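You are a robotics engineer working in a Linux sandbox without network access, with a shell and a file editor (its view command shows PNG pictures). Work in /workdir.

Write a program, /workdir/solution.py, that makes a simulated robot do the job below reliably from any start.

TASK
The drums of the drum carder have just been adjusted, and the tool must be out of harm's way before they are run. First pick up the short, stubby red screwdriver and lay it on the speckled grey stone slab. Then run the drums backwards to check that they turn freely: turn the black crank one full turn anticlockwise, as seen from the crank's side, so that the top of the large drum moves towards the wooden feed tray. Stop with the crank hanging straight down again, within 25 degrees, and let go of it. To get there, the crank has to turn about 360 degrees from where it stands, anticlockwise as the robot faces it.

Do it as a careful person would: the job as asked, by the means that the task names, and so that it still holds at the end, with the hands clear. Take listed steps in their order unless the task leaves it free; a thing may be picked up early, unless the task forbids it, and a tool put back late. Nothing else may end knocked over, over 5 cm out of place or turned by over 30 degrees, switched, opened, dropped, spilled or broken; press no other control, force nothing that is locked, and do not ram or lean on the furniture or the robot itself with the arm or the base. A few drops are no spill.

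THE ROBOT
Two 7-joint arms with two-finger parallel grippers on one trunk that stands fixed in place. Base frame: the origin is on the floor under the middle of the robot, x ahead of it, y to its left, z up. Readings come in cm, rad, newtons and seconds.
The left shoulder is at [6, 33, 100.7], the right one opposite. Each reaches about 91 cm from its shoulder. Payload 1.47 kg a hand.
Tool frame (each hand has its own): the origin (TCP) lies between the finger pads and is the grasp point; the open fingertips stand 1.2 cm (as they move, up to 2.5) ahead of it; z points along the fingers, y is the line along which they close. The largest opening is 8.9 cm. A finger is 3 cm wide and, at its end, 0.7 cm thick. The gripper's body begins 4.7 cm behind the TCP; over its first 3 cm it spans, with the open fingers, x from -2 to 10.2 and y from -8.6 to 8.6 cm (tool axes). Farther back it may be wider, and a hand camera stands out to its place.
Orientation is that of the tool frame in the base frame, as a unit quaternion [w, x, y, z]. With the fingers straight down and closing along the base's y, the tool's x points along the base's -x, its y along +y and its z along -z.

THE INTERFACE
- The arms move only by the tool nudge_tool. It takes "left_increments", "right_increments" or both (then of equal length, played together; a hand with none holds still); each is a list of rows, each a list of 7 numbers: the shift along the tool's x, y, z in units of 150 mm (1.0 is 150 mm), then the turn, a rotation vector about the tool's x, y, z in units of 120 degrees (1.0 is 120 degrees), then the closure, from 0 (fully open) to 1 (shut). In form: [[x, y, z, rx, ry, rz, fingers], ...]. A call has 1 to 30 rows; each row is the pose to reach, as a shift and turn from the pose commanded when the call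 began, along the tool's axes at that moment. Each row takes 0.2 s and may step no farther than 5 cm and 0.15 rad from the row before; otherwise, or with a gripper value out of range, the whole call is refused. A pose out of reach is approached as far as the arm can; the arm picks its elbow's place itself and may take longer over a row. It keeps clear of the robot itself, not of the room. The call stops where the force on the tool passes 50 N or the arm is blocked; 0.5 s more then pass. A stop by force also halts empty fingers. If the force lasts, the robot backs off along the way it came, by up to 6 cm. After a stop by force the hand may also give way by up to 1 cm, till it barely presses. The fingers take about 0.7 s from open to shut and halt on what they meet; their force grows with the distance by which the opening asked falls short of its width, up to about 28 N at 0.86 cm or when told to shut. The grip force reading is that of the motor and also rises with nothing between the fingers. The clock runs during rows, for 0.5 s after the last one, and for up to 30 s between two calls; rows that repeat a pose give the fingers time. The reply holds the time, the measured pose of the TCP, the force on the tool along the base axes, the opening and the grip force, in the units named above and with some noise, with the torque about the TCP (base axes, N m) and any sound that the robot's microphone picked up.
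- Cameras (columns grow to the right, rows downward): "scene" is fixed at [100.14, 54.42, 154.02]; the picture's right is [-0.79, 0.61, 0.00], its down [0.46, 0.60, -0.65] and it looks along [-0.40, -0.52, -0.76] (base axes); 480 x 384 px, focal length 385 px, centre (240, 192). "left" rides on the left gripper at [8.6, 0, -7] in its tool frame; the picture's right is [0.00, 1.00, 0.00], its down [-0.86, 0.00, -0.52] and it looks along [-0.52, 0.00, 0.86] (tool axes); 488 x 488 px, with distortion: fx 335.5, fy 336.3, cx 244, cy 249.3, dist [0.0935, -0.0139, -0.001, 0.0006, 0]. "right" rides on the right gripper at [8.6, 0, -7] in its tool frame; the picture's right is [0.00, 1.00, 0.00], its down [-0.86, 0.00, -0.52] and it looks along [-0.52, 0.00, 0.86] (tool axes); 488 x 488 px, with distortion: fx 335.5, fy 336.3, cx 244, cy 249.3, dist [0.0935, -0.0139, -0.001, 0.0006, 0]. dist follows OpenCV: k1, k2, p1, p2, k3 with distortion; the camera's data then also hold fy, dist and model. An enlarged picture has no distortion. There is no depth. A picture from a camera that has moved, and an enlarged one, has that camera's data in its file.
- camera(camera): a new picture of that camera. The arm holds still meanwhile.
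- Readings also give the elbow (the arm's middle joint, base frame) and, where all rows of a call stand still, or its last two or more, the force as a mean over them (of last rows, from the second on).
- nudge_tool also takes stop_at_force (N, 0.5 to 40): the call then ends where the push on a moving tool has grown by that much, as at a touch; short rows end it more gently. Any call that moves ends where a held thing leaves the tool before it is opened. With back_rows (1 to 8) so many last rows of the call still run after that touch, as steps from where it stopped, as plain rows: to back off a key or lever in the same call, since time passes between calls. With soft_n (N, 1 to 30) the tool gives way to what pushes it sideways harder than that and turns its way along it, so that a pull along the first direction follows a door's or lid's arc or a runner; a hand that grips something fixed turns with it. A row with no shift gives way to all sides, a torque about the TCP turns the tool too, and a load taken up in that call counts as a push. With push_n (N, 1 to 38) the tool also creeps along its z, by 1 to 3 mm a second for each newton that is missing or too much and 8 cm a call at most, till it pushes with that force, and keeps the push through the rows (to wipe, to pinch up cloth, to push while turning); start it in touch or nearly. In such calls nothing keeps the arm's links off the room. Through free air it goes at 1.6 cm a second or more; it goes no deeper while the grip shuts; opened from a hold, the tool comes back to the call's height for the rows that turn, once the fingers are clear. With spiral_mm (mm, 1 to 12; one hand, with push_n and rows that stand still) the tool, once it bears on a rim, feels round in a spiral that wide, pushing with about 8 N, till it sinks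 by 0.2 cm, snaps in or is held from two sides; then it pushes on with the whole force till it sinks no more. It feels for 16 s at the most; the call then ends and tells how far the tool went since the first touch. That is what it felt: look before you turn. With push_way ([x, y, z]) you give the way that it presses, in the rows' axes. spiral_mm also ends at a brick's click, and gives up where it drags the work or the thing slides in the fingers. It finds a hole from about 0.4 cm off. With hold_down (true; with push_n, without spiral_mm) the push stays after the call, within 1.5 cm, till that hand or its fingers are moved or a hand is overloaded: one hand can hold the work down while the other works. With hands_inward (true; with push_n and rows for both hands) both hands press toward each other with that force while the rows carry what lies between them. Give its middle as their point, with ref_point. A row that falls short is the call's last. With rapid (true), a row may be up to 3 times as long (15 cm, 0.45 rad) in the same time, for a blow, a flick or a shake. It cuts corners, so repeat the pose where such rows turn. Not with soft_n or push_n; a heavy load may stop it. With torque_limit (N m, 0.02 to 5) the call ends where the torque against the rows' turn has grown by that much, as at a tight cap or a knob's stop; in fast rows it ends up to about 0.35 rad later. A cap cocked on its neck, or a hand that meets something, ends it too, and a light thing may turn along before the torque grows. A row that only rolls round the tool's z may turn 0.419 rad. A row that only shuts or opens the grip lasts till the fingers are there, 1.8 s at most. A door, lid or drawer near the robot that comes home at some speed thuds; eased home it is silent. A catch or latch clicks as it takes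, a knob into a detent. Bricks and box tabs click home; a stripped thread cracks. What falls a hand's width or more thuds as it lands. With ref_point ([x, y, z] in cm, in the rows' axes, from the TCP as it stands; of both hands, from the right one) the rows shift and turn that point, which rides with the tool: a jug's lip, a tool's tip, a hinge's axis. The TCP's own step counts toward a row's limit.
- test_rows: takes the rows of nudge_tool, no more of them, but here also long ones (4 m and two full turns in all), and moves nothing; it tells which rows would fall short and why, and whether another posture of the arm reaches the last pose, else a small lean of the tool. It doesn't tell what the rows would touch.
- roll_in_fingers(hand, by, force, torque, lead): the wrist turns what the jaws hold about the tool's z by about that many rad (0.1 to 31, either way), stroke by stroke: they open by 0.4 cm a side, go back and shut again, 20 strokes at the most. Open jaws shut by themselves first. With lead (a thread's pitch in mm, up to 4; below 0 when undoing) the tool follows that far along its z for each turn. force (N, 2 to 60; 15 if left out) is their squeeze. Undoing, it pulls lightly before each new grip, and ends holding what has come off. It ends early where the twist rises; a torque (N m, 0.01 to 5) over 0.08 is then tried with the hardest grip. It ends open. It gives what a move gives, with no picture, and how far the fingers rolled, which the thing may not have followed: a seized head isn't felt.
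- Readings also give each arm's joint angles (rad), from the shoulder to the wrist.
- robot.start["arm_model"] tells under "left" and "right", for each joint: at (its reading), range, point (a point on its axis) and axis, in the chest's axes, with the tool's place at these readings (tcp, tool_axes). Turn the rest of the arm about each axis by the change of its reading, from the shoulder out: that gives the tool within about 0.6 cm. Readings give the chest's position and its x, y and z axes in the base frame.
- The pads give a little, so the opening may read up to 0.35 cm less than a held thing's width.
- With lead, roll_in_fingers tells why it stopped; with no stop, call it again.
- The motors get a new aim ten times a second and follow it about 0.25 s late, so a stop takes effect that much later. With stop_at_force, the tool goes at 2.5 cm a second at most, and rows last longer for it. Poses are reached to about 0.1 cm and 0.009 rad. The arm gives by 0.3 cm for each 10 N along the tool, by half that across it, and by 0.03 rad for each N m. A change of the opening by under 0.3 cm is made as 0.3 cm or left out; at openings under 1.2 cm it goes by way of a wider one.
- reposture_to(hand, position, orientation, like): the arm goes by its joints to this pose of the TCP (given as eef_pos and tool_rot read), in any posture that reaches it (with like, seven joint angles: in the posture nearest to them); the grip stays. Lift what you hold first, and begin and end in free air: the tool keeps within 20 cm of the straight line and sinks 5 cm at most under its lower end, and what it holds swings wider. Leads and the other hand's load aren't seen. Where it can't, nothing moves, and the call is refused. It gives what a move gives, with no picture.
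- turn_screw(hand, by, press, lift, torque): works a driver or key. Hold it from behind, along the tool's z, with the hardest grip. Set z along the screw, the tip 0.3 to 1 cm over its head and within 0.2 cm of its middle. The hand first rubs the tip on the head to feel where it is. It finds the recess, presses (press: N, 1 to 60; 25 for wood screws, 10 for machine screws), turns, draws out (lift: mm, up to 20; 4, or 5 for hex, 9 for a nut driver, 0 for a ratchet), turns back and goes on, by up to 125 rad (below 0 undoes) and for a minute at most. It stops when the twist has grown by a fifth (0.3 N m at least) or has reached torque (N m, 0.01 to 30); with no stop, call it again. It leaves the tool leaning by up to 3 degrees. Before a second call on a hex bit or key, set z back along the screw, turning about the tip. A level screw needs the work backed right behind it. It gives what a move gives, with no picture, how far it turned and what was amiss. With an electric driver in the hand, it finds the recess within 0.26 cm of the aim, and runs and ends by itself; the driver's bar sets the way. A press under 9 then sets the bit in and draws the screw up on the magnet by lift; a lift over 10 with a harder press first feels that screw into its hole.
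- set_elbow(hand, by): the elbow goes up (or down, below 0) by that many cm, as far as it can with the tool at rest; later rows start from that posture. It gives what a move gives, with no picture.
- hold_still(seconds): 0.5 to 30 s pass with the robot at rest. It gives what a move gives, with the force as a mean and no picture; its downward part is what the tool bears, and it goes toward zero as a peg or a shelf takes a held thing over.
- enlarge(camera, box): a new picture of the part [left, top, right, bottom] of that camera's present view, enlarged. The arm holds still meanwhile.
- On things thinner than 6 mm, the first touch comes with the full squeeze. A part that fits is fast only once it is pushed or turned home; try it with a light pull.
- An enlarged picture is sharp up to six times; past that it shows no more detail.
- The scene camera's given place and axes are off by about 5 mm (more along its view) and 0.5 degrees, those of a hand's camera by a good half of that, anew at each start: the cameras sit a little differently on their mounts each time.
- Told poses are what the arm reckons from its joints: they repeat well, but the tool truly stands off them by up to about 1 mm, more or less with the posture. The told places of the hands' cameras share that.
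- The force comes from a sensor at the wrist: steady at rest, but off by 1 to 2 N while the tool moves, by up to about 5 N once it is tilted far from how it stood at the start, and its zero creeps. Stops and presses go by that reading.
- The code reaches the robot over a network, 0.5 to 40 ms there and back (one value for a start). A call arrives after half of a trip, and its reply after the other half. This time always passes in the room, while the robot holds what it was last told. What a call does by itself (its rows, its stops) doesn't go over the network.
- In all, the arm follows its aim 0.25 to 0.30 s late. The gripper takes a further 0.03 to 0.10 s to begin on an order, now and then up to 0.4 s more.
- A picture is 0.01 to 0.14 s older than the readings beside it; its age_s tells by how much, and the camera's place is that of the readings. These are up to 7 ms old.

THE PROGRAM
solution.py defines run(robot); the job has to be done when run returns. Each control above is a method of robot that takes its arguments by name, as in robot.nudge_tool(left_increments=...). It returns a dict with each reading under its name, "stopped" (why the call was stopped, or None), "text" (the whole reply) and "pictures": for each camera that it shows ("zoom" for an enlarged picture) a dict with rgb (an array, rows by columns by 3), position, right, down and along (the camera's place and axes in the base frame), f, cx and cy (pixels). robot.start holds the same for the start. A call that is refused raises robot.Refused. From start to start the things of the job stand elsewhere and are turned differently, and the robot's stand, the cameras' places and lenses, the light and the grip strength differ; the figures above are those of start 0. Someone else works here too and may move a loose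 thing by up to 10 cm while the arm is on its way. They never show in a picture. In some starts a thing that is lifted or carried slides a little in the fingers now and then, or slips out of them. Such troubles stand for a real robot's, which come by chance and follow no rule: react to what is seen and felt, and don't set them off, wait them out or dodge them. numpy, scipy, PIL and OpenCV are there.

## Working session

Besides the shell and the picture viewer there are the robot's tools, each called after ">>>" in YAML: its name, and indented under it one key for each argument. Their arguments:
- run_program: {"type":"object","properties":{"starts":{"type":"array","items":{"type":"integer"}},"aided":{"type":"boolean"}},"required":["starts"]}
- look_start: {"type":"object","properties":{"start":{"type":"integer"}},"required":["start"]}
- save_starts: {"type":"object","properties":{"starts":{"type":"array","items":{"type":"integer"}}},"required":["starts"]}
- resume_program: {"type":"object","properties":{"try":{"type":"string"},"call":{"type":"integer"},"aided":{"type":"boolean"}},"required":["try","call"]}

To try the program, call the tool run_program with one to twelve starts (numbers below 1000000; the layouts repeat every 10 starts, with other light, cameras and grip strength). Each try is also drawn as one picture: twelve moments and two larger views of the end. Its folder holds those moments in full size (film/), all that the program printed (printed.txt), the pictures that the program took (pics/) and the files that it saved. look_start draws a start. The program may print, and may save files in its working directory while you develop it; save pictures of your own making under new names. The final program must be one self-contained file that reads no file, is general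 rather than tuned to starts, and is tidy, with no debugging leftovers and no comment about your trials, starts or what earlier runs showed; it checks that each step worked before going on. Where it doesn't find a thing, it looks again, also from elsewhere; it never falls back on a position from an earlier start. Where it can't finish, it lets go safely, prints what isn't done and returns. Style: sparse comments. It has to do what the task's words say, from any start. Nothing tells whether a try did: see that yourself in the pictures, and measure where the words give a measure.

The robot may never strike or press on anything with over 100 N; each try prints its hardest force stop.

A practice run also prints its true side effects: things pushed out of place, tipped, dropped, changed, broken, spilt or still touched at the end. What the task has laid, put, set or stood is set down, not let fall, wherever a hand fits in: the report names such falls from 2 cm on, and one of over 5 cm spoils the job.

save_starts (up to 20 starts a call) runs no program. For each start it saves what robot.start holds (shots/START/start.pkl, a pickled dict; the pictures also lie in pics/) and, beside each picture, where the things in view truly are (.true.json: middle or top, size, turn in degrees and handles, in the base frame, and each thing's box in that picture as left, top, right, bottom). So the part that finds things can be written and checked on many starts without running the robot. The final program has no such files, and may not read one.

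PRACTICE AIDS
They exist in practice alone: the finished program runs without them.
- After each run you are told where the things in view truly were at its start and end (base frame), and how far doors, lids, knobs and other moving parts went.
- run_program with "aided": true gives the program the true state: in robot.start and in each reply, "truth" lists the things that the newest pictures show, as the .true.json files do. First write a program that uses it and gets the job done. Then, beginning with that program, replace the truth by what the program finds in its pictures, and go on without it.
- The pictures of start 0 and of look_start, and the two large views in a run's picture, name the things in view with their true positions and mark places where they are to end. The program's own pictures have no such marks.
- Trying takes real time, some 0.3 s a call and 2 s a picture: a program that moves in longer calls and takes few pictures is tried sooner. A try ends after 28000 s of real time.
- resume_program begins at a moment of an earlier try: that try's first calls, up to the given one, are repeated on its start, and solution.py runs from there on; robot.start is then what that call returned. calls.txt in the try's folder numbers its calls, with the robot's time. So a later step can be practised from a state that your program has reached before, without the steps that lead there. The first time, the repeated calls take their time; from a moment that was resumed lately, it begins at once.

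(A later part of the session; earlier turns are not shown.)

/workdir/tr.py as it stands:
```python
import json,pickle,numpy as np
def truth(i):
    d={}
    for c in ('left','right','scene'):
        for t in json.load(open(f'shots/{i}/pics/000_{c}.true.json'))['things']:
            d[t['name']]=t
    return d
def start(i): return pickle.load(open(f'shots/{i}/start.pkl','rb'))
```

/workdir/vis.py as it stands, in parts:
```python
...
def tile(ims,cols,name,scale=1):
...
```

>>> run_program:
  starts: [114,100,43,44,139,149]
  aided: true

```text
start 114: the program ran to its end; ended at 101 s after 49 calls; force stops 0; side effects: none; picture: runs/013_start114/film.png
truly, at the start (base frame, cm): stubby screwdriver middle [80.3, -2.8, 85.9], turned 135.0 degrees; granite slab middle [81.2, 38.9, 80.8], turned 39.0 degrees; crank middle [52.3, -8.6, 87.0], turned to 0.0 degrees (shut 0.0, open 360.0); crank side rear block screw middle [53.8, -13.0, 93.2], turned to -0.0 degrees (shut 0.0, open 360.0); crank side bearing block middle [55.1, -11.6, 91.1], slid to -0.08 (shut -0.2, open 0.4); yellow hold-down lever middle [46.6, -22.7, 88.8], turned to 0.0 degrees (shut 0.0, open 90.0); crank side front block screw middle [59.0, -7.8, 93.2], turned to -0.0 degrees (shut 0.0, open 360.0); hold-down jaw middle [48.6, -20.6, 87.9], slid to -0.01 (shut -0.1, open 0.2); rear cap screw middle [63.5, -3.2, 92.9], turned to -0.0 degrees (shut 0.0, open 360.0); ink pad middle [36.1, 34.0, 80.8], turned 135.0 degrees; crank grip middle [47.5, -5.8, 79.8], turned to 0.0 degrees (shut 0.0, open 360.0); fibre guard middle [64.8, -4.3, 92.9], slid to 0.0 (shut 0.0, open 0.8); fibre guard screw middle [64.8, -4.5, 92.8], turned to -0.0 degrees (shut 0.0, open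 360.0); front cap screw middle [68.3, 1.7, 92.9], turned to -0.0 degrees (shut 0.0, open 360.0); large drum middle [64.7, -20.4, 90.0], turned to 0.0 degrees (shut 0.0, open 360.0); sponge middle [51.6, 46.0, 81.6]
truly, at the end (base frame, cm): stubby screwdriver middle [80.7, 38.4, 82.9], turned 135.0 degrees; granite slab middle [81.2, 38.9, 80.8], turned 39.0 degrees; crank middle [52.3, -8.6, 87.0], turned to -360.0 degrees (shut 0.0, open 360.0); yellow hold-down lever middle [46.6, -22.7, 88.8], turned to 0.0 degrees (shut 0.0, open 90.0); hold-down jaw middle [48.6, -20.6, 87.9], slid to -0.01 (shut -0.1, open 0.2); large drum middle [64.7, -20.4, 90.0], turned to -360.0 degrees (shut 0.0, open 360.0); crank side bearing block middle [55.1, -11.6, 91.1], slid to -0.08 (shut -0.2, open 0.4); pulley side bearing block middle [74.0, -30.6, 91.1], slid to 0.01 (shut -0.2, open 0.4); crank side front block screw middle [59.0, -7.8, 93.2], turned to 0.0 degrees (shut 0.0, open 360.0); sponge middle [51.6, 46.0, 81.6]; fibre guard middle [64.8, -4.3, 92.9], slid to 0.0 (shut 0.0, open 0.8); ink pad middle [36.1, 34.0, 80.8], turned 135.0 degrees; drum carder middle [70.8, -14.7, 87.7], turned 135.0 degrees; small drum middle [75.3, -11.7, 88.9], turned to -72.0 degrees (shut 0.0, open 360.0)
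truly, parts that move: crank turns from 0 (shut) to 360 (open) degrees: 0 at the start, -360 to 0.3 on the way, -360 at the end; crank side rear block screw turns from 0 (shut) to 360 (open) degrees: -0 at the start, -0 to -0 on the way, 0 at the end; crank side bearing block slides from -2 (shut) to 4 (open) mm: -0.8 at the start, -0.8 to -0.8 on the way, -0.8 at the end; yellow hold-down lever turns from 0 (shut) to 90 (open) degrees: 0 at the start, 0 to 0 on the way, 0 at the end; crank side front block screw turns from 0 (shut) to 360 (open) degrees: -0 at the start, -0 to -0 on the way, 0 at the end; hold-down jaw slides from -1 (shut) to 2 (open) mm: -0.1 at the start, -0.1 to -0.1 on the way, -0.1 at the end; rear cap screw turns from 0 (shut) to 360 (open) degrees: -0 at the start, -0 to -0 on the way, 0 at the end; crank grip turns from 0 (shut) to 360 (open) degrees: 0 at the start, -360 to 0.4 on the way, -358.7 at the end

start 100: the program ran to its end; ended at 103 s after 51 calls; force stops 0; side effects: none; picture: runs/013_start100/film.png
truly, at the start (base frame, cm): stubby screwdriver middle [80.3, -9.9, 85.9], turned 135.0 degrees; granite slab middle [72.4, 27.5, 80.8], turned 11.0 degrees; crank middle [52.3, -15.7, 87.0], turned to 0.0 degrees (shut 0.0, open 360.0); crank side rear block screw middle [53.8, -20.1, 93.2], turned to -0.0 degrees (shut 0.0, open 360.0); crank side bearing block middle [55.1, -18.7, 91.1], slid to -0.08 (shut -0.2, open 0.4); crank side front block screw middle [59.0, -14.9, 93.2], turned to -0.0 degrees (shut 0.0, open 360.0); yellow hold-down lever middle [46.6, -29.7, 88.8], turned to 0.0 degrees (shut 0.0, open 90.0); hold-down jaw middle [48.6, -27.7, 87.9], slid to -0.01 (shut -0.1, open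 0.2); ink pad middle [36.1, 26.9, 80.8], turned 135.0 degrees; rear cap screw middle [63.5, -10.3, 92.9], turned to -0.0 degrees (shut 0.0, open 360.0); fibre guard middle [64.8, -11.4, 92.9], slid to 0.0 (shut 0.0, open 0.8); fibre guard screw middle [64.8, -11.5, 92.8], turned to -0.0 degrees (shut 0.0, open 360.0); crank grip middle [47.5, -12.9, 79.8], turned to 0.0 degrees (shut 0.0, open 360.0); front cap screw middle [68.3, -5.4, 92.9], turned to -0.0 degrees (shut 0.0, open 360.0); large drum middle [64.7, -27.5, 90.0], turned to 0.0 degrees (shut 0.0, open 360.0); sponge middle [51.6, 38.9, 81.6]
truly, at the end (base frame, cm): stubby screwdriver middle [72.8, 25.9, 82.9], turned 135.0 degrees; granite slab middle [72.4, 27.5, 80.8], turned 11.0 degrees; crank middle [52.3, -15.7, 87.0], turned to -359.4 degrees (shut 0.0, open 360.0); crank side rear block screw middle [53.8, -20.1, 93.2], turned to 0.0 degrees (shut 0.0, open 360.0); yellow hold-down lever middle [46.6, -29.7, 88.8], turned to 0.0 degrees (shut 0.0, open 90.0); crank side bearing block middle [55.1, -18.7, 91.1], slid to -0.08 (shut -0.2, open 0.4); hold-down jaw middle [48.6, -27.7, 87.9], slid to -0.01 (shut -0.1, open 0.2); large drum middle [64.7, -27.5, 90.0], turned to -359.4 degrees (shut 0.0, open 360.0); crank side front block screw middle [59.0, -14.9, 93.2], turned to 0.0 degrees (shut 0.0, open 360.0); pulley side bearing block middle [74.0, -37.7, 91.1], slid to 0.01 (shut -0.2, open 0.4); fibre guard middle [64.8, -11.4, 92.9], slid to 0.0 (shut 0.0, open 0.8); fibre guard screw middle [64.8, -11.5, 92.8], turned to 0.0 degrees (shut 0.0, open 360.0); sponge middle [51.6, 38.9, 81.6]; drum carder middle [70.8, -21.8, 87.7], turned 135.0 degrees; small drum middle [75.3, -18.7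, 88.9], turned to -71.9 degrees (shut 0.0, open 360.0); ink pad middle [36.1, 26.9, 80.8], turned 135.0 degrees
truly, parts that move: crank turns from 0 (shut) to 360 (open) degrees: 0 at the start, -359.4 to 0.4 on the way, -359.4 at the end; crank side rear block screw turns from 0 (shut) to 360 (open) degrees: -0 at the start, -0 to -0 on the way, 0 at the end; crank side bearing block slides from -2 (shut) to 4 (open) mm: -0.8 at the start, -0.8 to -0.8 on the way, -0.8 at the end; crank side front block screw turns from 0 (shut) to 360 (open) degrees: -0 at the start, -0 to -0 on the way, 0 at the end; yellow hold-down lever turns from 0 (shut) to 90 (open) degrees: 0 at the start, 0 to 0 on the way, 0 at the end; hold-down jaw slides from -1 (shut) to 2 (open) mm: -0.1 at the start, -0.1 to -0.1 on the way, -0.1 at the end; rear cap screw turns from 0 (shut) to 360 (open) degrees: -0 at the start, -0 to -0 on the way, 0 at the end; fibre guard slides from 0 (shut) to 8 (open) mm: 0 at the start, 0 to 0 on the way, 0 at the end

start 43: the program ran to its end; ended at 102 s after 49 calls; force stops 0; side effects: none; picture: runs/013_start43/film.png
truly, at the start (base frame, cm): stubby screwdriver middle [80.3, -2.8, 85.9], turned 135.0 degrees; granite slab middle [59.8, 20.3, 80.8], turned 2.0 degrees; crank middle [52.3, -8.6, 87.0], turned to 0.0 degrees (shut 0.0, open 360.0); crank side rear block screw middle [53.8, -13.0, 93.2], turned to -0.0 degrees (shut 0.0, open 360.0); crank side bearing block middle [55.1, -11.6, 91.1], slid to -0.08 (shut -0.2, open 0.4); yellow hold-down lever middle [46.6, -22.7, 88.8], turned to 0.0 degrees (shut 0.0, open 90.0); hold-down jaw middle [48.6, -20.6, 87.9], slid to -0.01 (shut -0.1, open 0.2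); crank side front block screw middle [59.0, -7.8, 93.2], turned to -0.0 degrees (shut 0.0, open 360.0); rear cap screw middle [63.5, -3.2, 92.9], turned to -0.0 degrees (shut 0.0, open 360.0); fibre guard middle [64.8, -4.3, 92.9], slid to 0.0 (shut 0.0, open 0.8); fibre guard screw middle [64.8, -4.5, 92.8], turned to -0.0 degrees (shut 0.0, open 360.0); large drum middle [64.7, -20.4, 90.0], turned to 0.0 degrees (shut 0.0, open 360.0); crank grip middle [47.5, -5.8, 79.8], turned to 0.0 degrees (shut 0.0, open 360.0); front cap screw middle [68.3, 1.7, 92.9], turned to -0.0 degrees (shut 0.0, open 360.0); drum carder middle [70.8, -14.7, 87.7], turned 135.0 degrees; small drum middle [75.3, -11.7, 88.9], turned to 0.0 degrees (shut 0.0, open 360.0)
truly, at the end (base frame, cm): stubby screwdriver middle [58.5, 19.6, 82.9], turned 135.0 degrees; granite slab middle [59.8, 20.3, 80.8], turned 2.0 degrees; crank middle [52.3, -8.6, 87.0], turned to -359.4 degrees (shut 0.0, open 360.0); yellow hold-down lever middle [46.6, -22.7, 88.8], turned to 0.0 degrees (shut 0.0, open 90.0); crank side rear block screw middle [53.8, -13.0, 93.2], turned to 0.0 degrees (shut 0.0, open 360.0); hold-down jaw middle [48.6, -20.6, 87.9], slid to -0.01 (shut -0.1, open 0.2); large drum middle [64.7, -20.4, 90.0], turned to -359.4 degrees (shut 0.0, open 360.0); crank side bearing block middle [55.1, -11.6, 91.1], slid to -0.08 (shut -0.2, open 0.4); pulley side bearing block middle [74.0, -30.6, 91.1], slid to 0.01 (shut -0.2, open 0.4); crank side front block screw middle [59.0, -7.8, 93.2], turned to 0.0 degrees (shut 0.0, open 360.0); sponge middle [51.6, 46.0, 81.6]; fibre guard screw middle [64.8, -4.5, 92.8], turned to 0.0 degrees (shut 0.0, open 360.0); fibre guard middle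 [64.8, -4.3, 92.9], slid to 0.0 (shut 0.0, open 0.8); ink pad middle [36.1, 34.0, 80.8], turned 135.0 degrees; rear cap screw middle [63.5, -3.2, 92.9], turned to 0.0 degrees (shut 0.0, open 360.0); drum carder middle [70.8, -14.7, 87.7], turned 135.0 degrees
truly, parts that move: crank turns from 0 (shut) to 360 (open) degrees: 0 at the start, -359.4 to 0.3 on the way, -359.4 at the end; crank side rear block screw turns from 0 (shut) to 360 (open) degrees: -0 at the start, -0 to -0 on the way, 0 at the end; crank side bearing block slides from -2 (shut) to 4 (open) mm: -0.8 at the start, -0.8 to -0.8 on the way, -0.8 at the end; yellow hold-down lever turns from 0 (shut) to 90 (open) degrees: 0 at the start, 0 to 0 on the way, 0 at the end; hold-down jaw slides from -1 (shut) to 2 (open) mm: -0.1 at the start, -0.1 to -0.1 on the way, -0.1 at the end; crank side front block screw turns from 0 (shut) to 360 (open) degrees: -0 at the start, -0 to -0 on the way, 0 at the end; rear cap screw turns from 0 (shut) to 360 (open) degrees: -0 at the start, -0 to -0 on the way, 0 at the end; fibre guard slides from 0 (shut) to 8 (open) mm: 0 at the start, 0 to 0 on the way, 0 at the end

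start 44: the program ran to its end; ended at 117 s after 62 calls; force stops 0; side effects: none; picture: runs/013_start44/film.png
truly, at the start (base frame, cm): stubby screwdriver middle [80.3, -2.8, 85.9], turned 135.0 degrees; granite slab middle [81.2, 38.9, 80.8], turned 39.0 degrees; crank middle [52.3, -8.6, 87.0], turned to 0.0 degrees (shut 0.0, open 360.0); crank side rear block screw middle [53.8, -13.0, 93.2], turned to -0.0 degrees (shut 0.0, open 360.0); yellow hold-down lever middle [46.6, -22.7, 88.8], turned to 0.0 degrees (shut 0.0, open 90.0); hold-down jaw middle [48.6, -20.6, 87.9], slid to -0.01 (shut -0.1, open 0.2); crank side bearing block middle [55.1, -11.6, 91.1], slid to -0.08 (shut -0.2, open 0.4); crank side front block screw middle [59.0, -7.8, 93.2], turned to -0.0 degrees (shut 0.0, open 360.0); ink pad middle [36.1, 34.0, 80.8], turned 135.0 degrees; rear cap screw middle [63.5, -3.2, 92.9], turned to -0.0 degrees (shut 0.0, open 360.0); crank grip middle [47.5, -5.8, 79.8], turned to 0.0 degrees (shut 0.0, open 360.0); fibre guard middle [64.8, -4.3, 92.9], slid to 0.0 (shut 0.0, open 0.8); fibre guard screw middle [64.8, -4.5, 92.8], turned to -0.0 degrees (shut 0.0, open 360.0); large drum middle [64.7, -20.4, 90.0], turned to 0.0 degrees (shut 0.0, open 360.0); sponge middle [51.6, 46.0, 81.6]; front cap screw middle [68.3, 1.7, 92.9], turned to -0.0 degrees (shut 0.0, open 360.0)
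truly, at the end (base frame, cm): stubby screwdriver middle [81.3, 38.4, 82.9], turned 134.0 degrees; granite slab middle [81.2, 38.9, 80.8], turned 39.0 degrees; crank middle [52.3, -8.6, 87.0], turned to -359.1 degrees (shut 0.0, open 360.0); yellow hold-down lever middle [46.6, -22.7, 88.8], turned to 0.0 degrees (shut 0.0, open 90.0); hold-down jaw middle [48.6, -20.6, 87.9], slid to -0.01 (shut -0.1, open 0.2); large drum middle [64.7, -20.4, 90.0], turned to -359.1 degrees (shut 0.0, open 360.0); crank side bearing block middle [55.1, -11.6, 91.1], slid to -0.08 (shut -0.2, open 0.4); pulley side bearing block middle [74.0, -30.6, 91.1], slid to 0.01 (shut -0.2, open 0.4); sponge middle [51.6, 46.0, 81.6]; fibre guard middle [64.8, -4.3, 92.9], slid to 0.0 (shut 0.0, open 0.8); ink pad middle [36.1, 34.0, 80.8], turned 135.0 degrees; drum carder middle [70.8, -14.7, 87.7], turned 135.0 degrees; small drum middle [75.3, -11.7, 88.9], turned to -71.8 degrees (shut 0.0, open 360.0)
truly, parts that move: crank turns from 0 (shut) to 360 (open) degrees: 0 at the start, -359.1 to 0.6 on the way, -359.1 at the end; crank side rear block screw turns from 0 (shut) to 360 (open) degrees: -0 at the start, -0 to -0 on the way, 0 at the end; yellow hold-down lever turns from 0 (shut) to 90 (open) degrees: 0 at the start, 0 to 0 on the way, 0 at the end; hold-down jaw slides from -1 (shut) to 2 (open) mm: -0.1 at the start, -0.1 to -0.1 on the way, -0.1 at the end; crank side bearing block slides from -2 (shut) to 4 (open) mm: -0.8 at the start, -0.8 to -0.8 on the way, -0.8 at the end; crank side front block screw turns from 0 (shut) to 360 (open) degrees: -0 at the start, -0 to -0 on the way, 0 at the end; rear cap screw turns from 0 (shut) to 360 (open) degrees: -0 at the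 start, -0 to -0 on the way, 0 at the end; crank grip turns from 0 (shut) to 360 (open) degrees: 0 at the start, -359.7 to 0.2 on the way, -359.6 at the end

start 139: the program ran to its end; ended at 139 s after 65 calls; force stops 0; side effects: none; picture: runs/013_start139/film.png
truly, at the start (base frame, cm): stubby screwdriver middle [83.8, -6.3, 85.9], turned 135.0 degrees; granite slab middle [80.4, 30.9, 80.8], turned -20.0 degrees; crank middle [55.8, -12.2, 87.0], turned to 0.0 degrees (shut 0.0, open 360.0); yellow hold-down lever middle [50.2, -26.2, 88.8], turned to 0.0 degrees (shut 0.0, open 90.0); crank side rear block screw middle [57.3, -16.5, 93.2], turned to -0.0 degrees (shut 0.0, open 360.0); hold-down jaw middle [52.1, -24.1, 87.9], slid to -0.01 (shut -0.1, open 0.2); crank side bearing block middle [58.6, -15.2, 91.1], slid to -0.08 (shut -0.2, open 0.4); crank side front block screw middle [62.5, -11.3, 93.2], turned to -0.0 degrees (shut 0.0, open 360.0); ink pad middle [39.6, 30.4, 80.8], turned 135.0 degrees; crank grip middle [51.1, -9.3, 79.8], turned to 0.0 degrees (shut 0.0, open 360.0); large drum middle [68.2, -23.9, 90.0], turned to 0.0 degrees (shut 0.0, open 360.0); rear cap screw middle [67.1, -6.7, 92.9], turned to -0.0 degrees (shut 0.0, open 360.0); fibre guard screw middle [68.4, -8.0, 92.8], turned to -0.0 degrees (shut 0.0, open 360.0); fibre guard middle [68.4, -7.9, 92.9], slid to 0.0 (shut 0.0, open 0.8); sponge middle [55.2, 42.4, 81.6]; drum carder middle [74.4, -18.3, 87.7], turned 135.0 degrees
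truly, at the end (base frame, cm): stubby screwdriver middle [80.8, 30.6, 82.9], turned 142.0 degrees; granite slab middle [80.4, 30.9, 80.8], turned -20.0 degrees; crank middle [55.9, -12.1, 87.0], turned to -358.7 degrees (shut 0.0, open 360.0); yellow hold-down lever middle [50.2, -26.2, 88.8], turned to 0.0 degrees (shut 0.0, open 90.0); crank side rear block screw middle [57.3, -16.5, 93.2], turned to 0.0 degrees (shut 0.0, open 360.0); hold-down jaw middle [52.1, -24.1, 87.9], slid to -0.01 (shut -0.1, open 0.2); crank side bearing block middle [58.6, -15.2, 91.1], slid to -0.08 (shut -0.2, open 0.4); large drum middle [68.2, -23.9, 90.0], turned to -358.7 degrees (shut 0.0, open 360.0); sponge middle [55.2, 42.4, 81.6]; fibre guard middle [68.4, -7.9, 92.9], slid to 0.0 (shut 0.0, open 0.8); ink pad middle [39.6, 30.4, 80.8], turned 135.0 degrees; drum carder middle [74.4, -18.3, 87.7], turned 135.0 degrees; small drum middle [78.8, -15.2, 88.9], turned to -71.7 degrees (shut 0.0, open 360.0)
truly, parts that move: crank turns from 0 (shut) to 360 (open) degrees: 0 at the start, -358.7 to 1.2 on the way, -358.7 at the end; yellow hold-down lever turns from 0 (shut) to 90 (open) degrees: 0 at the start, 0 to 0 on the way, 0 at the end; crank side rear block screw turns from 0 (shut) to 360 (open) degrees: -0 at the start, -0 to -0 on the way, 0 at the end; hold-down jaw slides from -1 (shut) to 2 (open) mm: -0.1 at the start, -0.1 to -0.1 on the way, -0.1 at the end; crank side bearing block slides from -2 (shut) to 4 (open) mm: -0.8 at the start, -0.8 to -0.8 on the way, -0.8 at the end; crank side front block screw turns from 0 (shut) to 360 (open) degrees: -0 at the start, -0 to -0 on the way, 0 at the end; crank grip turns from 0 (shut) to 360 (open) degrees: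 0 at the start, -359.4 to 0.2 on the way, -358.9 at the end; large drum turns from 0 (shut) to 360 (open) degrees: 0 at the start, -358.7 to 1.2 on the way, -358.7 at the end

start 149: the program ran to its end; ended at 100 s after 51 calls; force stops 0; side effects: none; picture: runs/013_start149/film.png
truly, at the start (base frame, cm): stubby screwdriver middle [83.8, -6.3, 85.9], turned 135.0 degrees; granite slab middle [80.4, 30.9, 80.8], turned -20.0 degrees; crank middle [55.8, -12.2, 87.0], turned to 0.0 degrees (shut 0.0, open 360.0); crank side rear block screw middle [57.3, -16.5, 93.2], turned to -0.0 degrees (shut 0.0, open 360.0); yellow hold-down lever middle [50.2, -26.2, 88.8], turned to 0.0 degrees (shut 0.0, open 90.0); ink pad middle [39.6, 30.4, 80.8], turned 135.0 degrees; crank side bearing block middle [58.6, -15.2, 91.1], slid to -0.08 (shut -0.2, open 0.4); hold-down jaw middle [52.1, -24.1, 87.9], slid to -0.01 (shut -0.1, open 0.2); crank side front block screw middle [62.5, -11.3, 93.2], turned to -0.0 degrees (shut 0.0, open 360.0); crank grip middle [51.1, -9.3, 79.8], turned to 0.0 degrees (shut 0.0, open 360.0); rear cap screw middle [67.1, -6.7, 92.9], turned to -0.0 degrees (shut 0.0, open 360.0); sponge middle [55.2, 42.4, 81.6]; fibre guard middle [68.4, -7.9, 92.9], slid to 0.0 (shut 0.0, open 0.8); fibre guard screw middle [68.4, -8.0, 92.8], turned to -0.0 degrees (shut 0.0, open 360.0); front cap screw middle [71.8, -1.9, 92.9], turned to -0.0 degrees (shut 0.0, open 360.0); large drum middle [68.2, -23.9, 90.0], turned to 0.0 degrees (shut 0.0, open 360.0)
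truly, at the end (base frame, cm): stubby screwdriver middle [80.5, 29.8, 82.9], turned 136.0 degrees; granite slab middle [80.4, 30.9, 80.8], turned -20.0 degrees; crank middle [55.9, -12.1, 87.0], turned to -359.1 degrees (shut 0.0, open 360.0); yellow hold-down lever middle [50.2, -26.2, 88.8], turned to 0.0 degrees (shut 0.0, open 90.0); crank side rear block screw middle [57.3, -16.5, 93.2], turned to 0.0 degrees (shut 0.0, open 360.0); hold-down jaw middle [52.1, -24.1, 87.9], slid to -0.01 (shut -0.1, open 0.2); crank side bearing block middle [58.6, -15.2, 91.1], slid to -0.08 (shut -0.2, open 0.4); large drum middle [68.2, -23.9, 90.0], turned to -359.1 degrees (shut 0.0, open 360.0); pulley side rear block screw middle [76.3, -35.5, 93.2], turned to 0.0 degrees (shut 0.0, open 360.0); pulley side bearing block middle [77.5, -34.2, 91.1], slid to 0.01 (shut -0.2, open 0.4); sponge middle [55.2, 42.4, 81.6]; pulley side front block screw middle [81.5, -30.3, 93.2], turned to 0.0 degrees (shut 0.0, open 360.0); ink pad middle [39.6, 30.4, 80.8], turned 135.0 degrees; drum carder middle [74.4, -18.3, 87.7], turned 135.0 degrees; small drum middle [78.8, -15.2, 88.9], turned to -71.8 degrees (shut 0.0, open 360.0)
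truly, parts that move: crank turns from 0 (shut) to 360 (open) degrees: 0 at the start, -359.1 to 1 on the way, -359.1 at the end; crank side rear block screw turns from 0 (shut) to 360 (open) degrees: -0 at the start, -0 to -0 on the way, 0 at the end; yellow hold-down lever turns from 0 (shut) to 90 (open) degrees: 0 at the start, 0 to 0 on the way, 0 at the end; crank side bearing block slides from -2 (shut) to 4 (open) mm: -0.8 at the start, -0.8 to -0.8 on the way, -0.8 at the end; hold-down jaw slides from -1 (shut) to 2 (open) mm: -0.1 at the start, -0.1 to -0.1 on the way, -0.1 at the end; crank side front block screw turns from 0 (shut) to 360 (open) degrees: -0 at the start, -0 to -0 on the way, 0 at the end; crank grip turns from 0 (shut) to 360 (open) degrees: 0 at the start, -359.5 to 0.7 on the way, -359.5 at the end; rear cap screw turns from 0 (shut) to 360 (open) degrees: -0 at the start, -0 to -0 on the way, 0 at the end
```

```bash
cd /workdir && n=$(ls runs | tail -1 | cut -c1-3); python3 summ.py $n
```

```text
013_start100 slab(72.4, 27.5) @15.42 23.3 5.93 y315.2 G[-4.4 w1.7 s1 -2.8 [36. 8. 0.] hold 0.53 sc 5.93] pick lay_ crank 0.18 crank 6.46 
013_start114 slab(81.2, 38.9) @15.4 23.3 5.93 y315.5 G[-4.4 w1.7 s1 -2.9 [29. 6. -0.] hold 0.63 sc 6.11] pick lay_ crank 0.18 crank 6.47 
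013_start139 slab(80.4, 30.9) @15.44 23.3 5.93 y315.2 G[-4.4 w1.7 s1 -2.8 [37. 8. 0.] hold 0.52 sc 5.69] pick:F @22.07 19.83 5.93 y311.4 None DR[right way [-7.54 3.16 0. ] draw @14.63 23. 5.93 y312.1 G[-4.4 w2.3 s1 -2.8 [33. 10. 10.] hold 0.42 sc 5.33] pick lay_ crank 0.17 crank 6.44 
013_start149 slab(80.4, 30.9) @15.45 23.29 5.93 y315.8 G[-4.4 w1.7 s1 -2.8 [37. 8. 0.] hold 0.50 sc 5.71] pick lay_ crank 0.17 crank 6.45 
013_start43 slab(59.8, 20.3) @15.42 23.31 5.93 y315.1 G[-4.4 w1.7 s1 -2.9 [29. 6. -0.] hold 0.64 sc 6.13] pick lay_ crank 0.18 crank 6.46 
013_start44 slab(81.2, 38.9) @15.43 23.31 5.93 y315.1 G[-4.4 w1.7 s1 -2.9 [29. 6. 0.] hold 0.62 sc 6.11] pick STOP[33.2  the held thing left the too] lay_: Slipped() @-15.46 52.55 2.93 y302.4 G[-4.4 w3.1 s1 -3.2 [23. -0. 0.] hold 0.91 sc 6.50] pick lay_ crank 0.17 crank 6.45 
```

```bash
cd /workdir && sed -n '/plan_drag/,/draw_out/p' runs/013_start139/log.txt | cut -c1-130; ls runs/013_start139/film; python3 - <<'E'
from dev import *
import glob
F=sorted(glob.glob('runs/013_start139/film/*'))
tile([np.array(__import__('PIL.Image').Image.open(f).convert('RGB')) for f in F[2:6]],2,'v/d139.png')
E
```

```text
plan_drag  -> DR[right way [-7.54  3.16  0.  ] z [ 0.47  0.3  -0.83] at [21.3  20.36 10.12] sc 4.8]
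   26.5 l n15 [ 52.01  32.99 118.71] err 0.21 w 1.68 F [-0.1, -0.4, 0.0]  q [ 0.1 -0.2 -0.1] 
   28.5 r n4 [ 52.01 -33.04 118.69] err 0.01 w 0.0 F [0.1, 0.3, 0.0]  q [ 0.  -0.2 -0. ] 
   31.7 r n13 [ 83.72 -11.19  96.53] err 0.33 w 0.0 F [0.3, 0.4, 1.2]  q [0.3 1.  0.1] 
   34.9 r n13 [ 86.01 -12.67  91.38] err 0.39 w 0.0 F [0.0, -0.1, 0.6] 4 q [0.3 1.1 0. ] 
   37.0 r n6 [ 86.01 -12.67  89.58] err 0.45 w 0.0 F [0.0, -0.3, 0.4] 3 q [0.3 1.1 0. ] stopped in row 6 (right hand): the force o
   39.8 r n11 [84.4  -8.68 90.03] err 0.03 w 0.0 F [-0.6, 0.0, 3.9]  q [0.4 1.1 0. ] 
   42.4 r n10 [82.93 -5.07 90.03] err 0.09 w 0.0 F [1.2, 0.4, 4.2]  q [0.4 1.1 0. ] 
   43.7 r n4 [82.87 -5.   91.03] err 0.44 w 0.0 F [0.0, 0.1, 0.0]  q [0.4 1.1 0. ] 
   45.1 r n3 [80.65 -3.56 95.94] err 0.09 w 0.0 F [0.0, 0.2, 0.6]  q [0.5 1.  0. ] 
   48.5 r n14 [ 52.01 -33.01 118.71] err 0.17 w 0.0 F [0.1, -0.1, -0.3]  q [ 0.1 -0.2 -0.1] 
draw_out  -> [83.09 -6.02 86.  ]
00_0s.png
01_14s.png
02_26s.png
03_37s.png
04_48s.png
05_61s.png
06_69s.png
07_83s.png
08_96s.png
09_112s.png
10_127s.png
11_139s.png
```

View /workdir/v/d139.png

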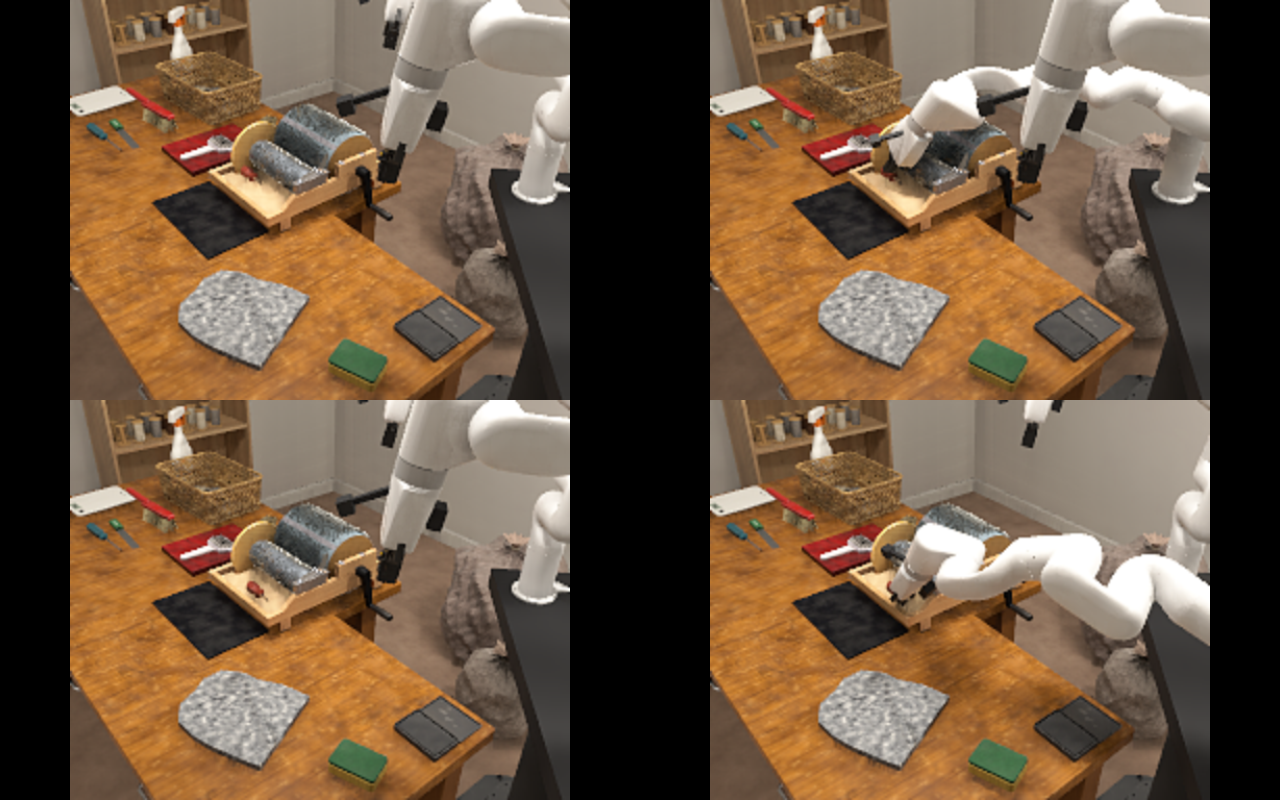

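```bash
cd /workdir && ls && cat build.py && wc -l p_*.py && cat p_vision.py
```

```text
aided_exp.py
build.py
dev.py
exp1.py
geo.py
kin.py
lib0.py
p_driver.py
p_job.py
p_job_v1.py
p_plan.py
p_plan_v1.py
p_vision.py
pics
runs
shim.py
shots
solution.py
start0
summ.py
t1.py
t10.py
t11.py
t12.py
t13.py
t14.py
t15.py
t16.py
t17.py
t18.py
t19.py
t2.py
t20.py
t21.py
t22.py
t23.py
t24.py
t25.py
t26.py
t27.py
t28.py
t3.py
t4.py
t5.py
t6.py
t7.py
t8.py
t9.py
tr.py
v
vis.py
import sys
out=open('p_vision.py').read().rstrip('\n')+'\n'
for n in ('p_driver.py','p_plan.py','p_job.py'):
    out+='\n\n'+open(n).read().split('# ---\n',1)[1].strip('\n')+'\n'
if 'dev' in sys.argv: out+=open('shim.py').read()
open('solution.py','w').write(out)
print(out.count('\n'),'lines')
  180 p_driver.py
  445 p_job.py
  443 p_job_v1.py
  248 p_plan.py
  225 p_plan_v1.py
  332 p_vision.py
 1873 total
import copy
from contextlib import suppress
from dataclasses import dataclass
from functools import lru_cache
from operator import itemgetter

import cv2
import numpy as np
from scipy.ndimage import gaussian_filter1d, map_coordinates
from scipy.optimize import least_squares
from scipy.spatial.transform import Rotation as Rot

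UP = np.array([0.0, 0.0, 1.0])
HANDS = ("left", "right")
OPEN = 8.88
BENCH_HEIGHT = 80.0
rng = np.random.default_rng(0)


def unit(v):
    return v / np.linalg.norm(v, axis=-1, keepdims=True)


def heading(angle):
    return np.array([np.cos(angle), np.sin(angle), 0.0])


def turned(rotation_vector):
    return Rot.from_rotvec(rotation_vector).as_matrix()


def wrapped(angle):
    return (angle + np.pi) % (2 * np.pi) - np.pi


def tool_pose(readings, hand):
    w, x, y, z = readings[hand + "_tool_rot"]
    return np.array(readings[hand + "_eef_pos"], float), Rot.from_quat([x, y, z, w]).as_matrix()


def tip_ahead(opening):
    """How far the fingertips stand ahead of the TCP."""
    return np.sqrt(5.5 ** 2 - (opening / 2 - 0.9) ** 2) - 3.0


def lattice(*spans, gap=0.7):
    """Points along the edges of a box."""
    lines = [np.linspace(low, high, int(np.ceil((high - low) / gap)) + 1) for low, high in spans]
    points = np.stack(np.meshgrid(*lines), -1).reshape(-1, 3)
    return points[np.sum([np.isin(points[:, k], spans[k]) for k in range(3)], 0) >= 2]


def finger_points(opening):
    """The finger on the side of +y with its link, in the tool frame."""
    face, tip = opening / 2, tip_ahead(opening)
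    swing = np.arcsin((face - 0.9) / 5.5) + 0.41
    knuckle = [3.5 + 5.7 * np.sin(swing), 5.7 * np.cos(swing) - 9.35]
    link = np.vstack([np.linspace([face + 1.5, tip - 4], knuckle, 8), np.linspace(knuckle, [4.5, -9], 5)])
    return np.vstack([lattice((-1.55, 1.55), (face, face + 0.72), (tip - 4, tip)),
                      lattice((-0.9, 0.9), (face + 1.4, face + 1.4), (tip - 4, tip - 0.9)),
                      lattice((-1.5, 1.5), (face + 1.5, face + 1.5), (tip - 5.2, tip - 4)),
                      np.insert(link, 0, 0.8, axis=1), np.insert(link, 0, -0.8, axis=1)])


def sample(image, pixels):
    grid = pixels.reshape(len(pixels), -1, 2).astype(np.float32)
    values = cv2.remap(image, grid, None, cv2.INTER_LINEAR, borderMode=cv2.BORDER_REPLICATE)
    return values.reshape(pixels.shape[:-1] + image.shape[2:])


class View:
    """A picture with its camera; a hand's picture also knows where the fingers are."""

    def __init__(self, picture, hand=None, readings=None):
        self.log = np.log(cv2.GaussianBlur(picture["rgb"].astype(np.float32), (0, 0), 0.7) + 12)
        self.told = np.array(picture["position"], float), np.column_stack([picture[k] for k in ("right", "down", "along")])
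        self.eye, self.axes = self.told
        self.focal = np.array([picture["f"], picture.get("fy", picture["f"])])
        self.centre = np.array([picture["cx"], picture["cy"]]) - 0.5
        self.dist = np.array(picture.get("dist", np.zeros(5)), float)
        self.hand = hand
        if hand:
            self.position, self.rotation = tool_pose(readings, hand)
            self.opening = readings[hand + "_width"]

    def mounted(self, mount):
        """The same picture with its camera shifted and turned on the hand."""
        view = copy.copy(self)
        view.eye = self.told[0] + self.rotation @ mount[:3]
        view.axes = turned(self.rotation @ mount[3:]) @ self.told[1]
        return view

    def project(self, points):
        seen = (points - self.eye) @ self.axes
        depth = np.maximum(seen[..., 2], 0.5)
        x, y = seen[..., 0] / depth, seen[..., 1] / depth
        k1, k2, p1, p2, k3 = self.dist
        r2 = np.minimum(x * x + y * y, 2.0)
        gain = 1 + r2 * (k1 + r2 * (k2 + r2 * k3))
        bent = np.stack([x * gain + 2 * p1 * x * y + p2 * (r2 + 2 * x * x),
                         y * gain + p1 * (r2 + 2 * y * y) + 2 * p2 * x * y], -1)
        return bent * self.focal + self.centre

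    def rays(self, pixels):
        flat = cv2.undistortPoints(((pixels - self.centre) / self.focal)[:, None], np.eye(3), self.dist)[:, 0]
        return unit(np.column_stack([flat, np.ones(len(flat))])) @ self.axes.T

    def on_level(self, pixels, height):
        rays = self.rays(pixels)
        return self.eye + rays * ((height - self.eye[2]) / np.minimum(rays[:, 2:], -1e-3))

    def inside(self, pixels):
        return np.all((pixels >= 2) & (pixels <= np.array(self.log.shape[1::-1]) - 3), -1)

    def shows(self, pixels):
        """Whether these pixels are in the picture and not behind the fingers."""
        hidden = np.zeros(self.log.shape[:2], np.uint8)
        for side in (-1, 1) if self.hand else ():
            finger = (finger_points(self.opening) * [1.1, 1, 1] + [0, -0.1, 0.1]) * [1, side, 1]
            corners = self.project(finger @ self.rotation.T + self.position).astype(np.int32)
            cv2.fillConvexPoly(hidden, cv2.convexHull(corners), 1)
        return self.inside(pixels) & (sample(hidden, pixels) == 0)

    def finger_edges(self):
        face, tip = self.opening / 2, tip_ahead(self.opening) - 0.1
        edges = pieces([((1, face, tip), (-1, face, tip)), ((-1.5, face, tip - 0.6), (-1.5, face, tip - 2.4)),
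                        ((1.5, face + 0.7, tip - 0.5), (1.5, face + 0.7, tip - 1.2))], 0.5)
        return np.vstack([edges, edges * [1, -1, 1]]) @ self.rotation.T + self.position


def chain(*corners):
    return list(zip(corners[:-1], corners[1:]))


def pieces(segments, length):
    """Cuts line segments into pieces of about that length."""
    cut = []
    for start, end in np.array(segments, float):
        cut += chain(*np.linspace(start, end, max(2, round(np.linalg.norm(end - start) / length) + 1)))
    return np.array(cut)


class EdgeFit:
    """Fits parameters so that outline(parameters), a list of pieces in pixels per view, lies on edges."""

    def __init__(self, outline, views, spread):
        self.outline, self.views, self.spread = outline, views, np.array(spread, float)

    def measure(self, parameters, reach):
        """Edge strength beside each piece per half pixel, and how each parameter moves the piece."""
        here = self.outline(parameters)
        ends = np.concatenate(here)
        normals = unit((ends[:, 1] - ends[:, 0])[:, ::-1] * [1, -1] + 1e-9)
        moved = np.array([np.concatenate(self.outline(parameters + step)) for step in np.diag(self.spread / 100)])
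        slopes = 100 * ((moved - ends).mean(2) * normals).sum(-1)
        reach = reach(np.linalg.norm(slopes, axis=0).max())
        along = np.linspace(0.06, 0.94, 9)[:, None, None]
        across = np.arange(-2 * reach - 2, 2 * reach + 3)[:, None] / 2 * normals[:, None, None]
        spots = ends[:, None, :1] * (1 - along) + ends[:, None, 1:] * along + across
        groups = np.split(spots, np.cumsum([len(part) for part in here])[:-1])
        colours = np.concatenate([sample(v.log, g).mean(1) for v, g in zip(self.views, groups) if len(g)])
        step = np.linalg.norm(colours[:, 4:] - colours[:, :-4], axis=-1)
        return step / (step + 0.3), slopes, reach

    def search(self, guess):
        best = np.array(guess, float)
        for stage in (1.0, 0.35):
            strength, slopes, reach = self.measure(best, lambda sway: int(np.clip(3 * stage * sway, 6, 90)))
            shift, scale, rows = 0 * best, np.eye(len(best)) * stage, np.arange(len(strength))
            for count in (3000, 600, 400, 300, 300, 300):
                blur = np.clip(0.5 * np.median(np.linalg.norm(scale @ slopes, axis=0)), 0.7, 8)
                trials = shift + np.vstack([0 * shift, rng.normal(size=(count, len(best))) @ scale])
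                places = np.clip(np.rint(2 * (trials @ slopes + reach)), 0, 4 * reach).astype(int)
                score = gaussian_filter1d(strength, blur, axis=1)[rows, places].mean(1)
                score -= 0.01 * (((best - guess) / self.spread + trials) ** 2).sum(1)
                elite = trials[np.argsort(-score)[:24]]
                shift, scale = elite[0], np.linalg.cholesky(np.cov(elite.T) + 0.1 * scale.T @ scale).T
            best = best + shift * self.spread
        return best

    def settle(self, guess, expected):
        """The nearest best fit, and the share of the pieces that lie on an edge there."""
        best = np.array(guess, float)
        for window in (4, 4, 3, 2, 2):
            strength, slopes, reach = self.measure(best, lambda sway: 7)
            offsets = np.arange(-2 * reach, 2 * reach + 1) / 2
            peaks = np.argmax(strength * np.exp(-0.5 * (offsets / window) ** 2), 1)
            around = strength ** 4 * np.exp(-0.5 * (offsets - offsets[peaks, None]) ** 2) + 1e-12
            gaps, sure = around @ offsets / around.sum(1), strength[np.arange(len(peaks)), peaks]
            shift = 0 * best
            for _ in range(4):
                weights = sure / (1 + ((gaps - shift @ slopes) / (0.4 * window)) ** 2)
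                shift = np.linalg.solve((slopes * weights) @ slopes.T + np.eye(len(best)),
                                        slopes @ (weights * gaps) + (expected - best) / self.spread)
            best = best + shift * self.spread
        return best, float(np.mean((sure > 0.2) & (np.abs(gaps) < 1.5)))


def box_distance(points, low, high):
    beyond = np.maximum(np.subtract(low, points), points - high)
    return np.linalg.norm(np.maximum(beyond, 0), axis=-1) + np.minimum(beyond.max(-1), 0)


def drum_distance(points, start, end, middle, radius):
    beyond = np.stack([np.linalg.norm(points[..., 1:] - middle, axis=-1) - radius,
                       np.maximum(start - points[..., 0], points[..., 0] - end)], -1)
    return np.linalg.norm(np.maximum(beyond, 0), axis=-1) + np.minimum(beyond.max(-1), 0)


def arc(along, middle, radius, angles):
    angles = np.radians(angles)
    return np.column_stack([0 * angles + along, middle[0] + radius * np.sin(angles),
                            middle[1] + radius * np.cos(angles)])


class Carder:
    """Its frame starts at bench height under the crank's hub: x along the drums, y toward the tray."""

    TRAY_FLOOR, CRANK_RADIUS = 4.6, 10.38
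    LARGE, SMALL = (0, 10), (13.6, 8.9)
    EDGES = pieces(
        chain((2.95, 20, 9.25), (2.95, 23.55, 6.55), (2.95, 28.1, 6.55), (31.3, 28.1, 6.55), (31.3, 23.5, 6.55))
        + chain((4.45, 24, 6.55), (4.45, 26.6, 6.55), (29.55, 26.6, 6.55), (29.55, 23.5, 6.55))
        + chain((2.95, -11.7, 7), (2.95, -11.7, 4.05), (2.95, 28.1, 4.05), (31.3, 28.1, 4.05), (31.3, 28.1, 6.55))
        + chain((2.95, -7.5, 9.25), (2.95, -7.5, 12.9), (2.95, 6.15, 12.9), (2.95, 6.15, 9.25), (2.95, 9, 9.25))
        + chain((2.95, 10.8, 12.4), (2.95, 19.65, 12.4), (2.95, 19.65, 9.25), (2.95, 10.8, 9.25))
        + chain((4.45, -7.5, 12.9), (4.45, 6.15, 12.9))
        + chain(*arc(5.05, LARGE, 8.4, np.linspace(-75, 75, 13)))
        + chain(*arc(28.4, (13.6, 9.3), 8.35, np.linspace(0, 115, 11))), 1.5)

    def __init__(self, place):
        self.place = np.array(place, float)
        self.origin, self.axes = self.place[:3], turned(self.place[3] * UP)

    def to_base(self, points):
        return self.origin + np.asarray(points) @ self.axes.T

    def to_own(self, points):
        return (points - self.origin) @ self.axes

    @classmethod
    def distance(cls, points):
        """From points in its frame to its walls and drums."""
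        ramp = np.minimum(points[..., 2] - 6.55, (points[..., 1:] - [20, 9.25]) @ [0.605, 0.796])
        walls = [np.maximum(box_distance(points, (x, -11.7, 0), (x + 1.6, 28.1, 9.25)), ramp) for x in (2.95, 29.6)]
        return np.min(walls + [
            box_distance(points, (3, 26.6, 4), (31.2, 28.1, 6.55)),
            box_distance(points, (2.95, -7.5, 9), (4.45, 6.15, 12.9)),
            box_distance(points, (2.95, 9.8, 9), (4.9, 19.65, 12.4)),
            box_distance(points, (-1.5, -3, -1.5), (2, 1.6, 11.6)),
            drum_distance(points, 5.2, 28, cls.LARGE, 8.4), drum_distance(points, 7, 27, cls.LARGE, 9.8),
            drum_distance(points, 5.2, 28, cls.SMALL, 4.4), drum_distance(points, 28, 29, cls.SMALL, 8.4)], 0)

    @classmethod
    @lru_cache
    def distance_grid(cls):
        return cls.distance(np.moveaxis(np.mgrid[-14:44:0.4, -20:42:0.4, -2:30:0.4], 0, -1).astype(np.float32))

    def clearance(self, points):
        cells = (self.to_own(points) - [-14, -20, -2]) / 0.4
        return map_coordinates(self.distance_grid(), np.moveaxis(cells, -1, 0), order=1, mode="nearest")

    def covers(self, points):
        x, y, _ = np.moveaxis(self.to_own(points), -1, 0)
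        return (x > 2.95) & (x < 31.3) & (y > -11.7) & (y < 28.1)

    def crank_point(self, angle, along, radius=CRANK_RADIUS):
        return self.to_base(arc(along, self.LARGE, -radius, np.degrees(np.atleast_1d(angle))))

    def visible_edges(self, view):
        middles = self.EDGES.mean(1)
        sight = middles[:, None] + unit(self.to_own(view.eye) - middles)[:, None] * np.r_[0.4:4:0.3, 4:35][:, None]
        floor = box_distance(sight, (3, 0, 4.05), (31.2, 28, self.TRAY_FLOOR))
        free = np.minimum(self.distance(sight), floor).min(1) > -0.12
        return self.EDGES[free & view.shows(view.project(self.to_base(self.EDGES))).all(1)]


def guess_carders(view):
    """Places where the colours fit grey drums behind a pale wooden tray, the best first."""
    warmth = view.log[..., 0] - view.log[..., 2]
    light = view.log.mean(-1) - np.median(view.log.mean(-1))
    grey = np.exp(-((warmth + 0.05) / 0.25) ** 2 - (light / 0.8) ** 2)
    pale = np.exp(-((warmth - 0.6) / 0.35) ** 2) * np.clip(2.5 * light, 0, 1)
    wood = np.exp(-((warmth - 0.85) / 0.4) ** 2)
    parts = [
        (grey, np.vstack([arc(x, Carder.LARGE, 9.5, np.arange(-20, 61, 20)) for x in (8, 14, 20, 26)])),
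        (grey, np.vstack([arc(x, Carder.SMALL, 4, np.array([0, 45])) for x in (8, 14, 20, 26)])),
        (pale, [(x, y, 6) for x in (4, 9, 15, 21, 26, 30) for y in (24, 27)]),
        (wood, [(3, y, 6.5) for y in range(-10, 27, 4)] + list(arc(28, Carder.SMALL, 7, np.arange(0, 91, 30))))]
    parts = [(cv2.GaussianBlur(image, (0, 0), 2), np.array(points, float)) for image, points in parts]

    def score(places):
        total = 0
        for image, points in parts:
            pixels = view.project(places[:, None, :3] + points @ turned(-places[:, 3:] * UP))
            total += np.log(np.where(view.inside(pixels), sample(image, pixels), 0.15).mean(1) + 0.05)
        return total

    places = np.stack(np.meshgrid(np.arange(28, 80, 2.5), np.arange(-45, 35, 2.5), [BENCH_HEIGHT],
                                  np.radians(np.arange(-110, 81, 7.5))), -1).reshape(-1, 4)
    ranked = places[np.argsort(-score(places))]
    for _ in range(3):
        near = ranked[0] + rng.normal(size=(1500, 4)) * [1.5, 1.5, 0, 0.07]
        yield Carder(near[np.argsort(-score(near))[:15]].mean(0))
        ranked = ranked[np.linalg.norm((ranked - ranked[0]) * [1, 1, 0, 20], axis=1) > 5]


def find_mount(view):
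    """How a hand's camera sits off its told place, going by the fingers' edges."""
    edges = view.finger_edges()
    fit = EdgeFit(lambda shift: [view.mounted(np.r_[shift, 0, 0, 0]).project(edges)], [view], [0.35] * 3)
    return np.r_[fit.search(np.zeros(3)), 0, 0, 0]


def fit_carder(carder, mounts, views, doubt):
    """Fits the carder and both cameras' mounts to the hands' views; also gives the share of edges found."""
    views = [view.mounted(mounts[view.hand]) for view in views]
    edges = [carder.visible_edges(view) for view in views]
    if sum(map(len, edges)) < 20:
        return carder, mounts, 0.0
    place = EdgeFit(lambda p: [v.project(Carder(p).to_base(e)) for v, e in zip(views, edges)],
                    views, np.array([1, 1, 0.6, 0.03]) * doubt).search(carder.place)
    edges = [Carder(place).visible_edges(view) for view in views]
    fingers = [view.finger_edges() for view in views]

    def outline(p):
        return [view.mounted(p[4:10] if view.hand == "left" else p[10:]).project(np.vstack([Carder(p[:4]).to_base(e), f]))
                for view, e, f in zip(views, edges, fingers)]

    fit = EdgeFit(outline, views, [2, 2, 1, 0.05] + 2 * ([0.25] * 3 + [0.005] * 3))
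    best, found = fit.settle(np.r_[place, mounts["left"], mounts["right"]], np.r_[place, np.zeros(12)])
    return Carder(best[:4]), {"left": best[4:10], "right": best[10:]}, found
```

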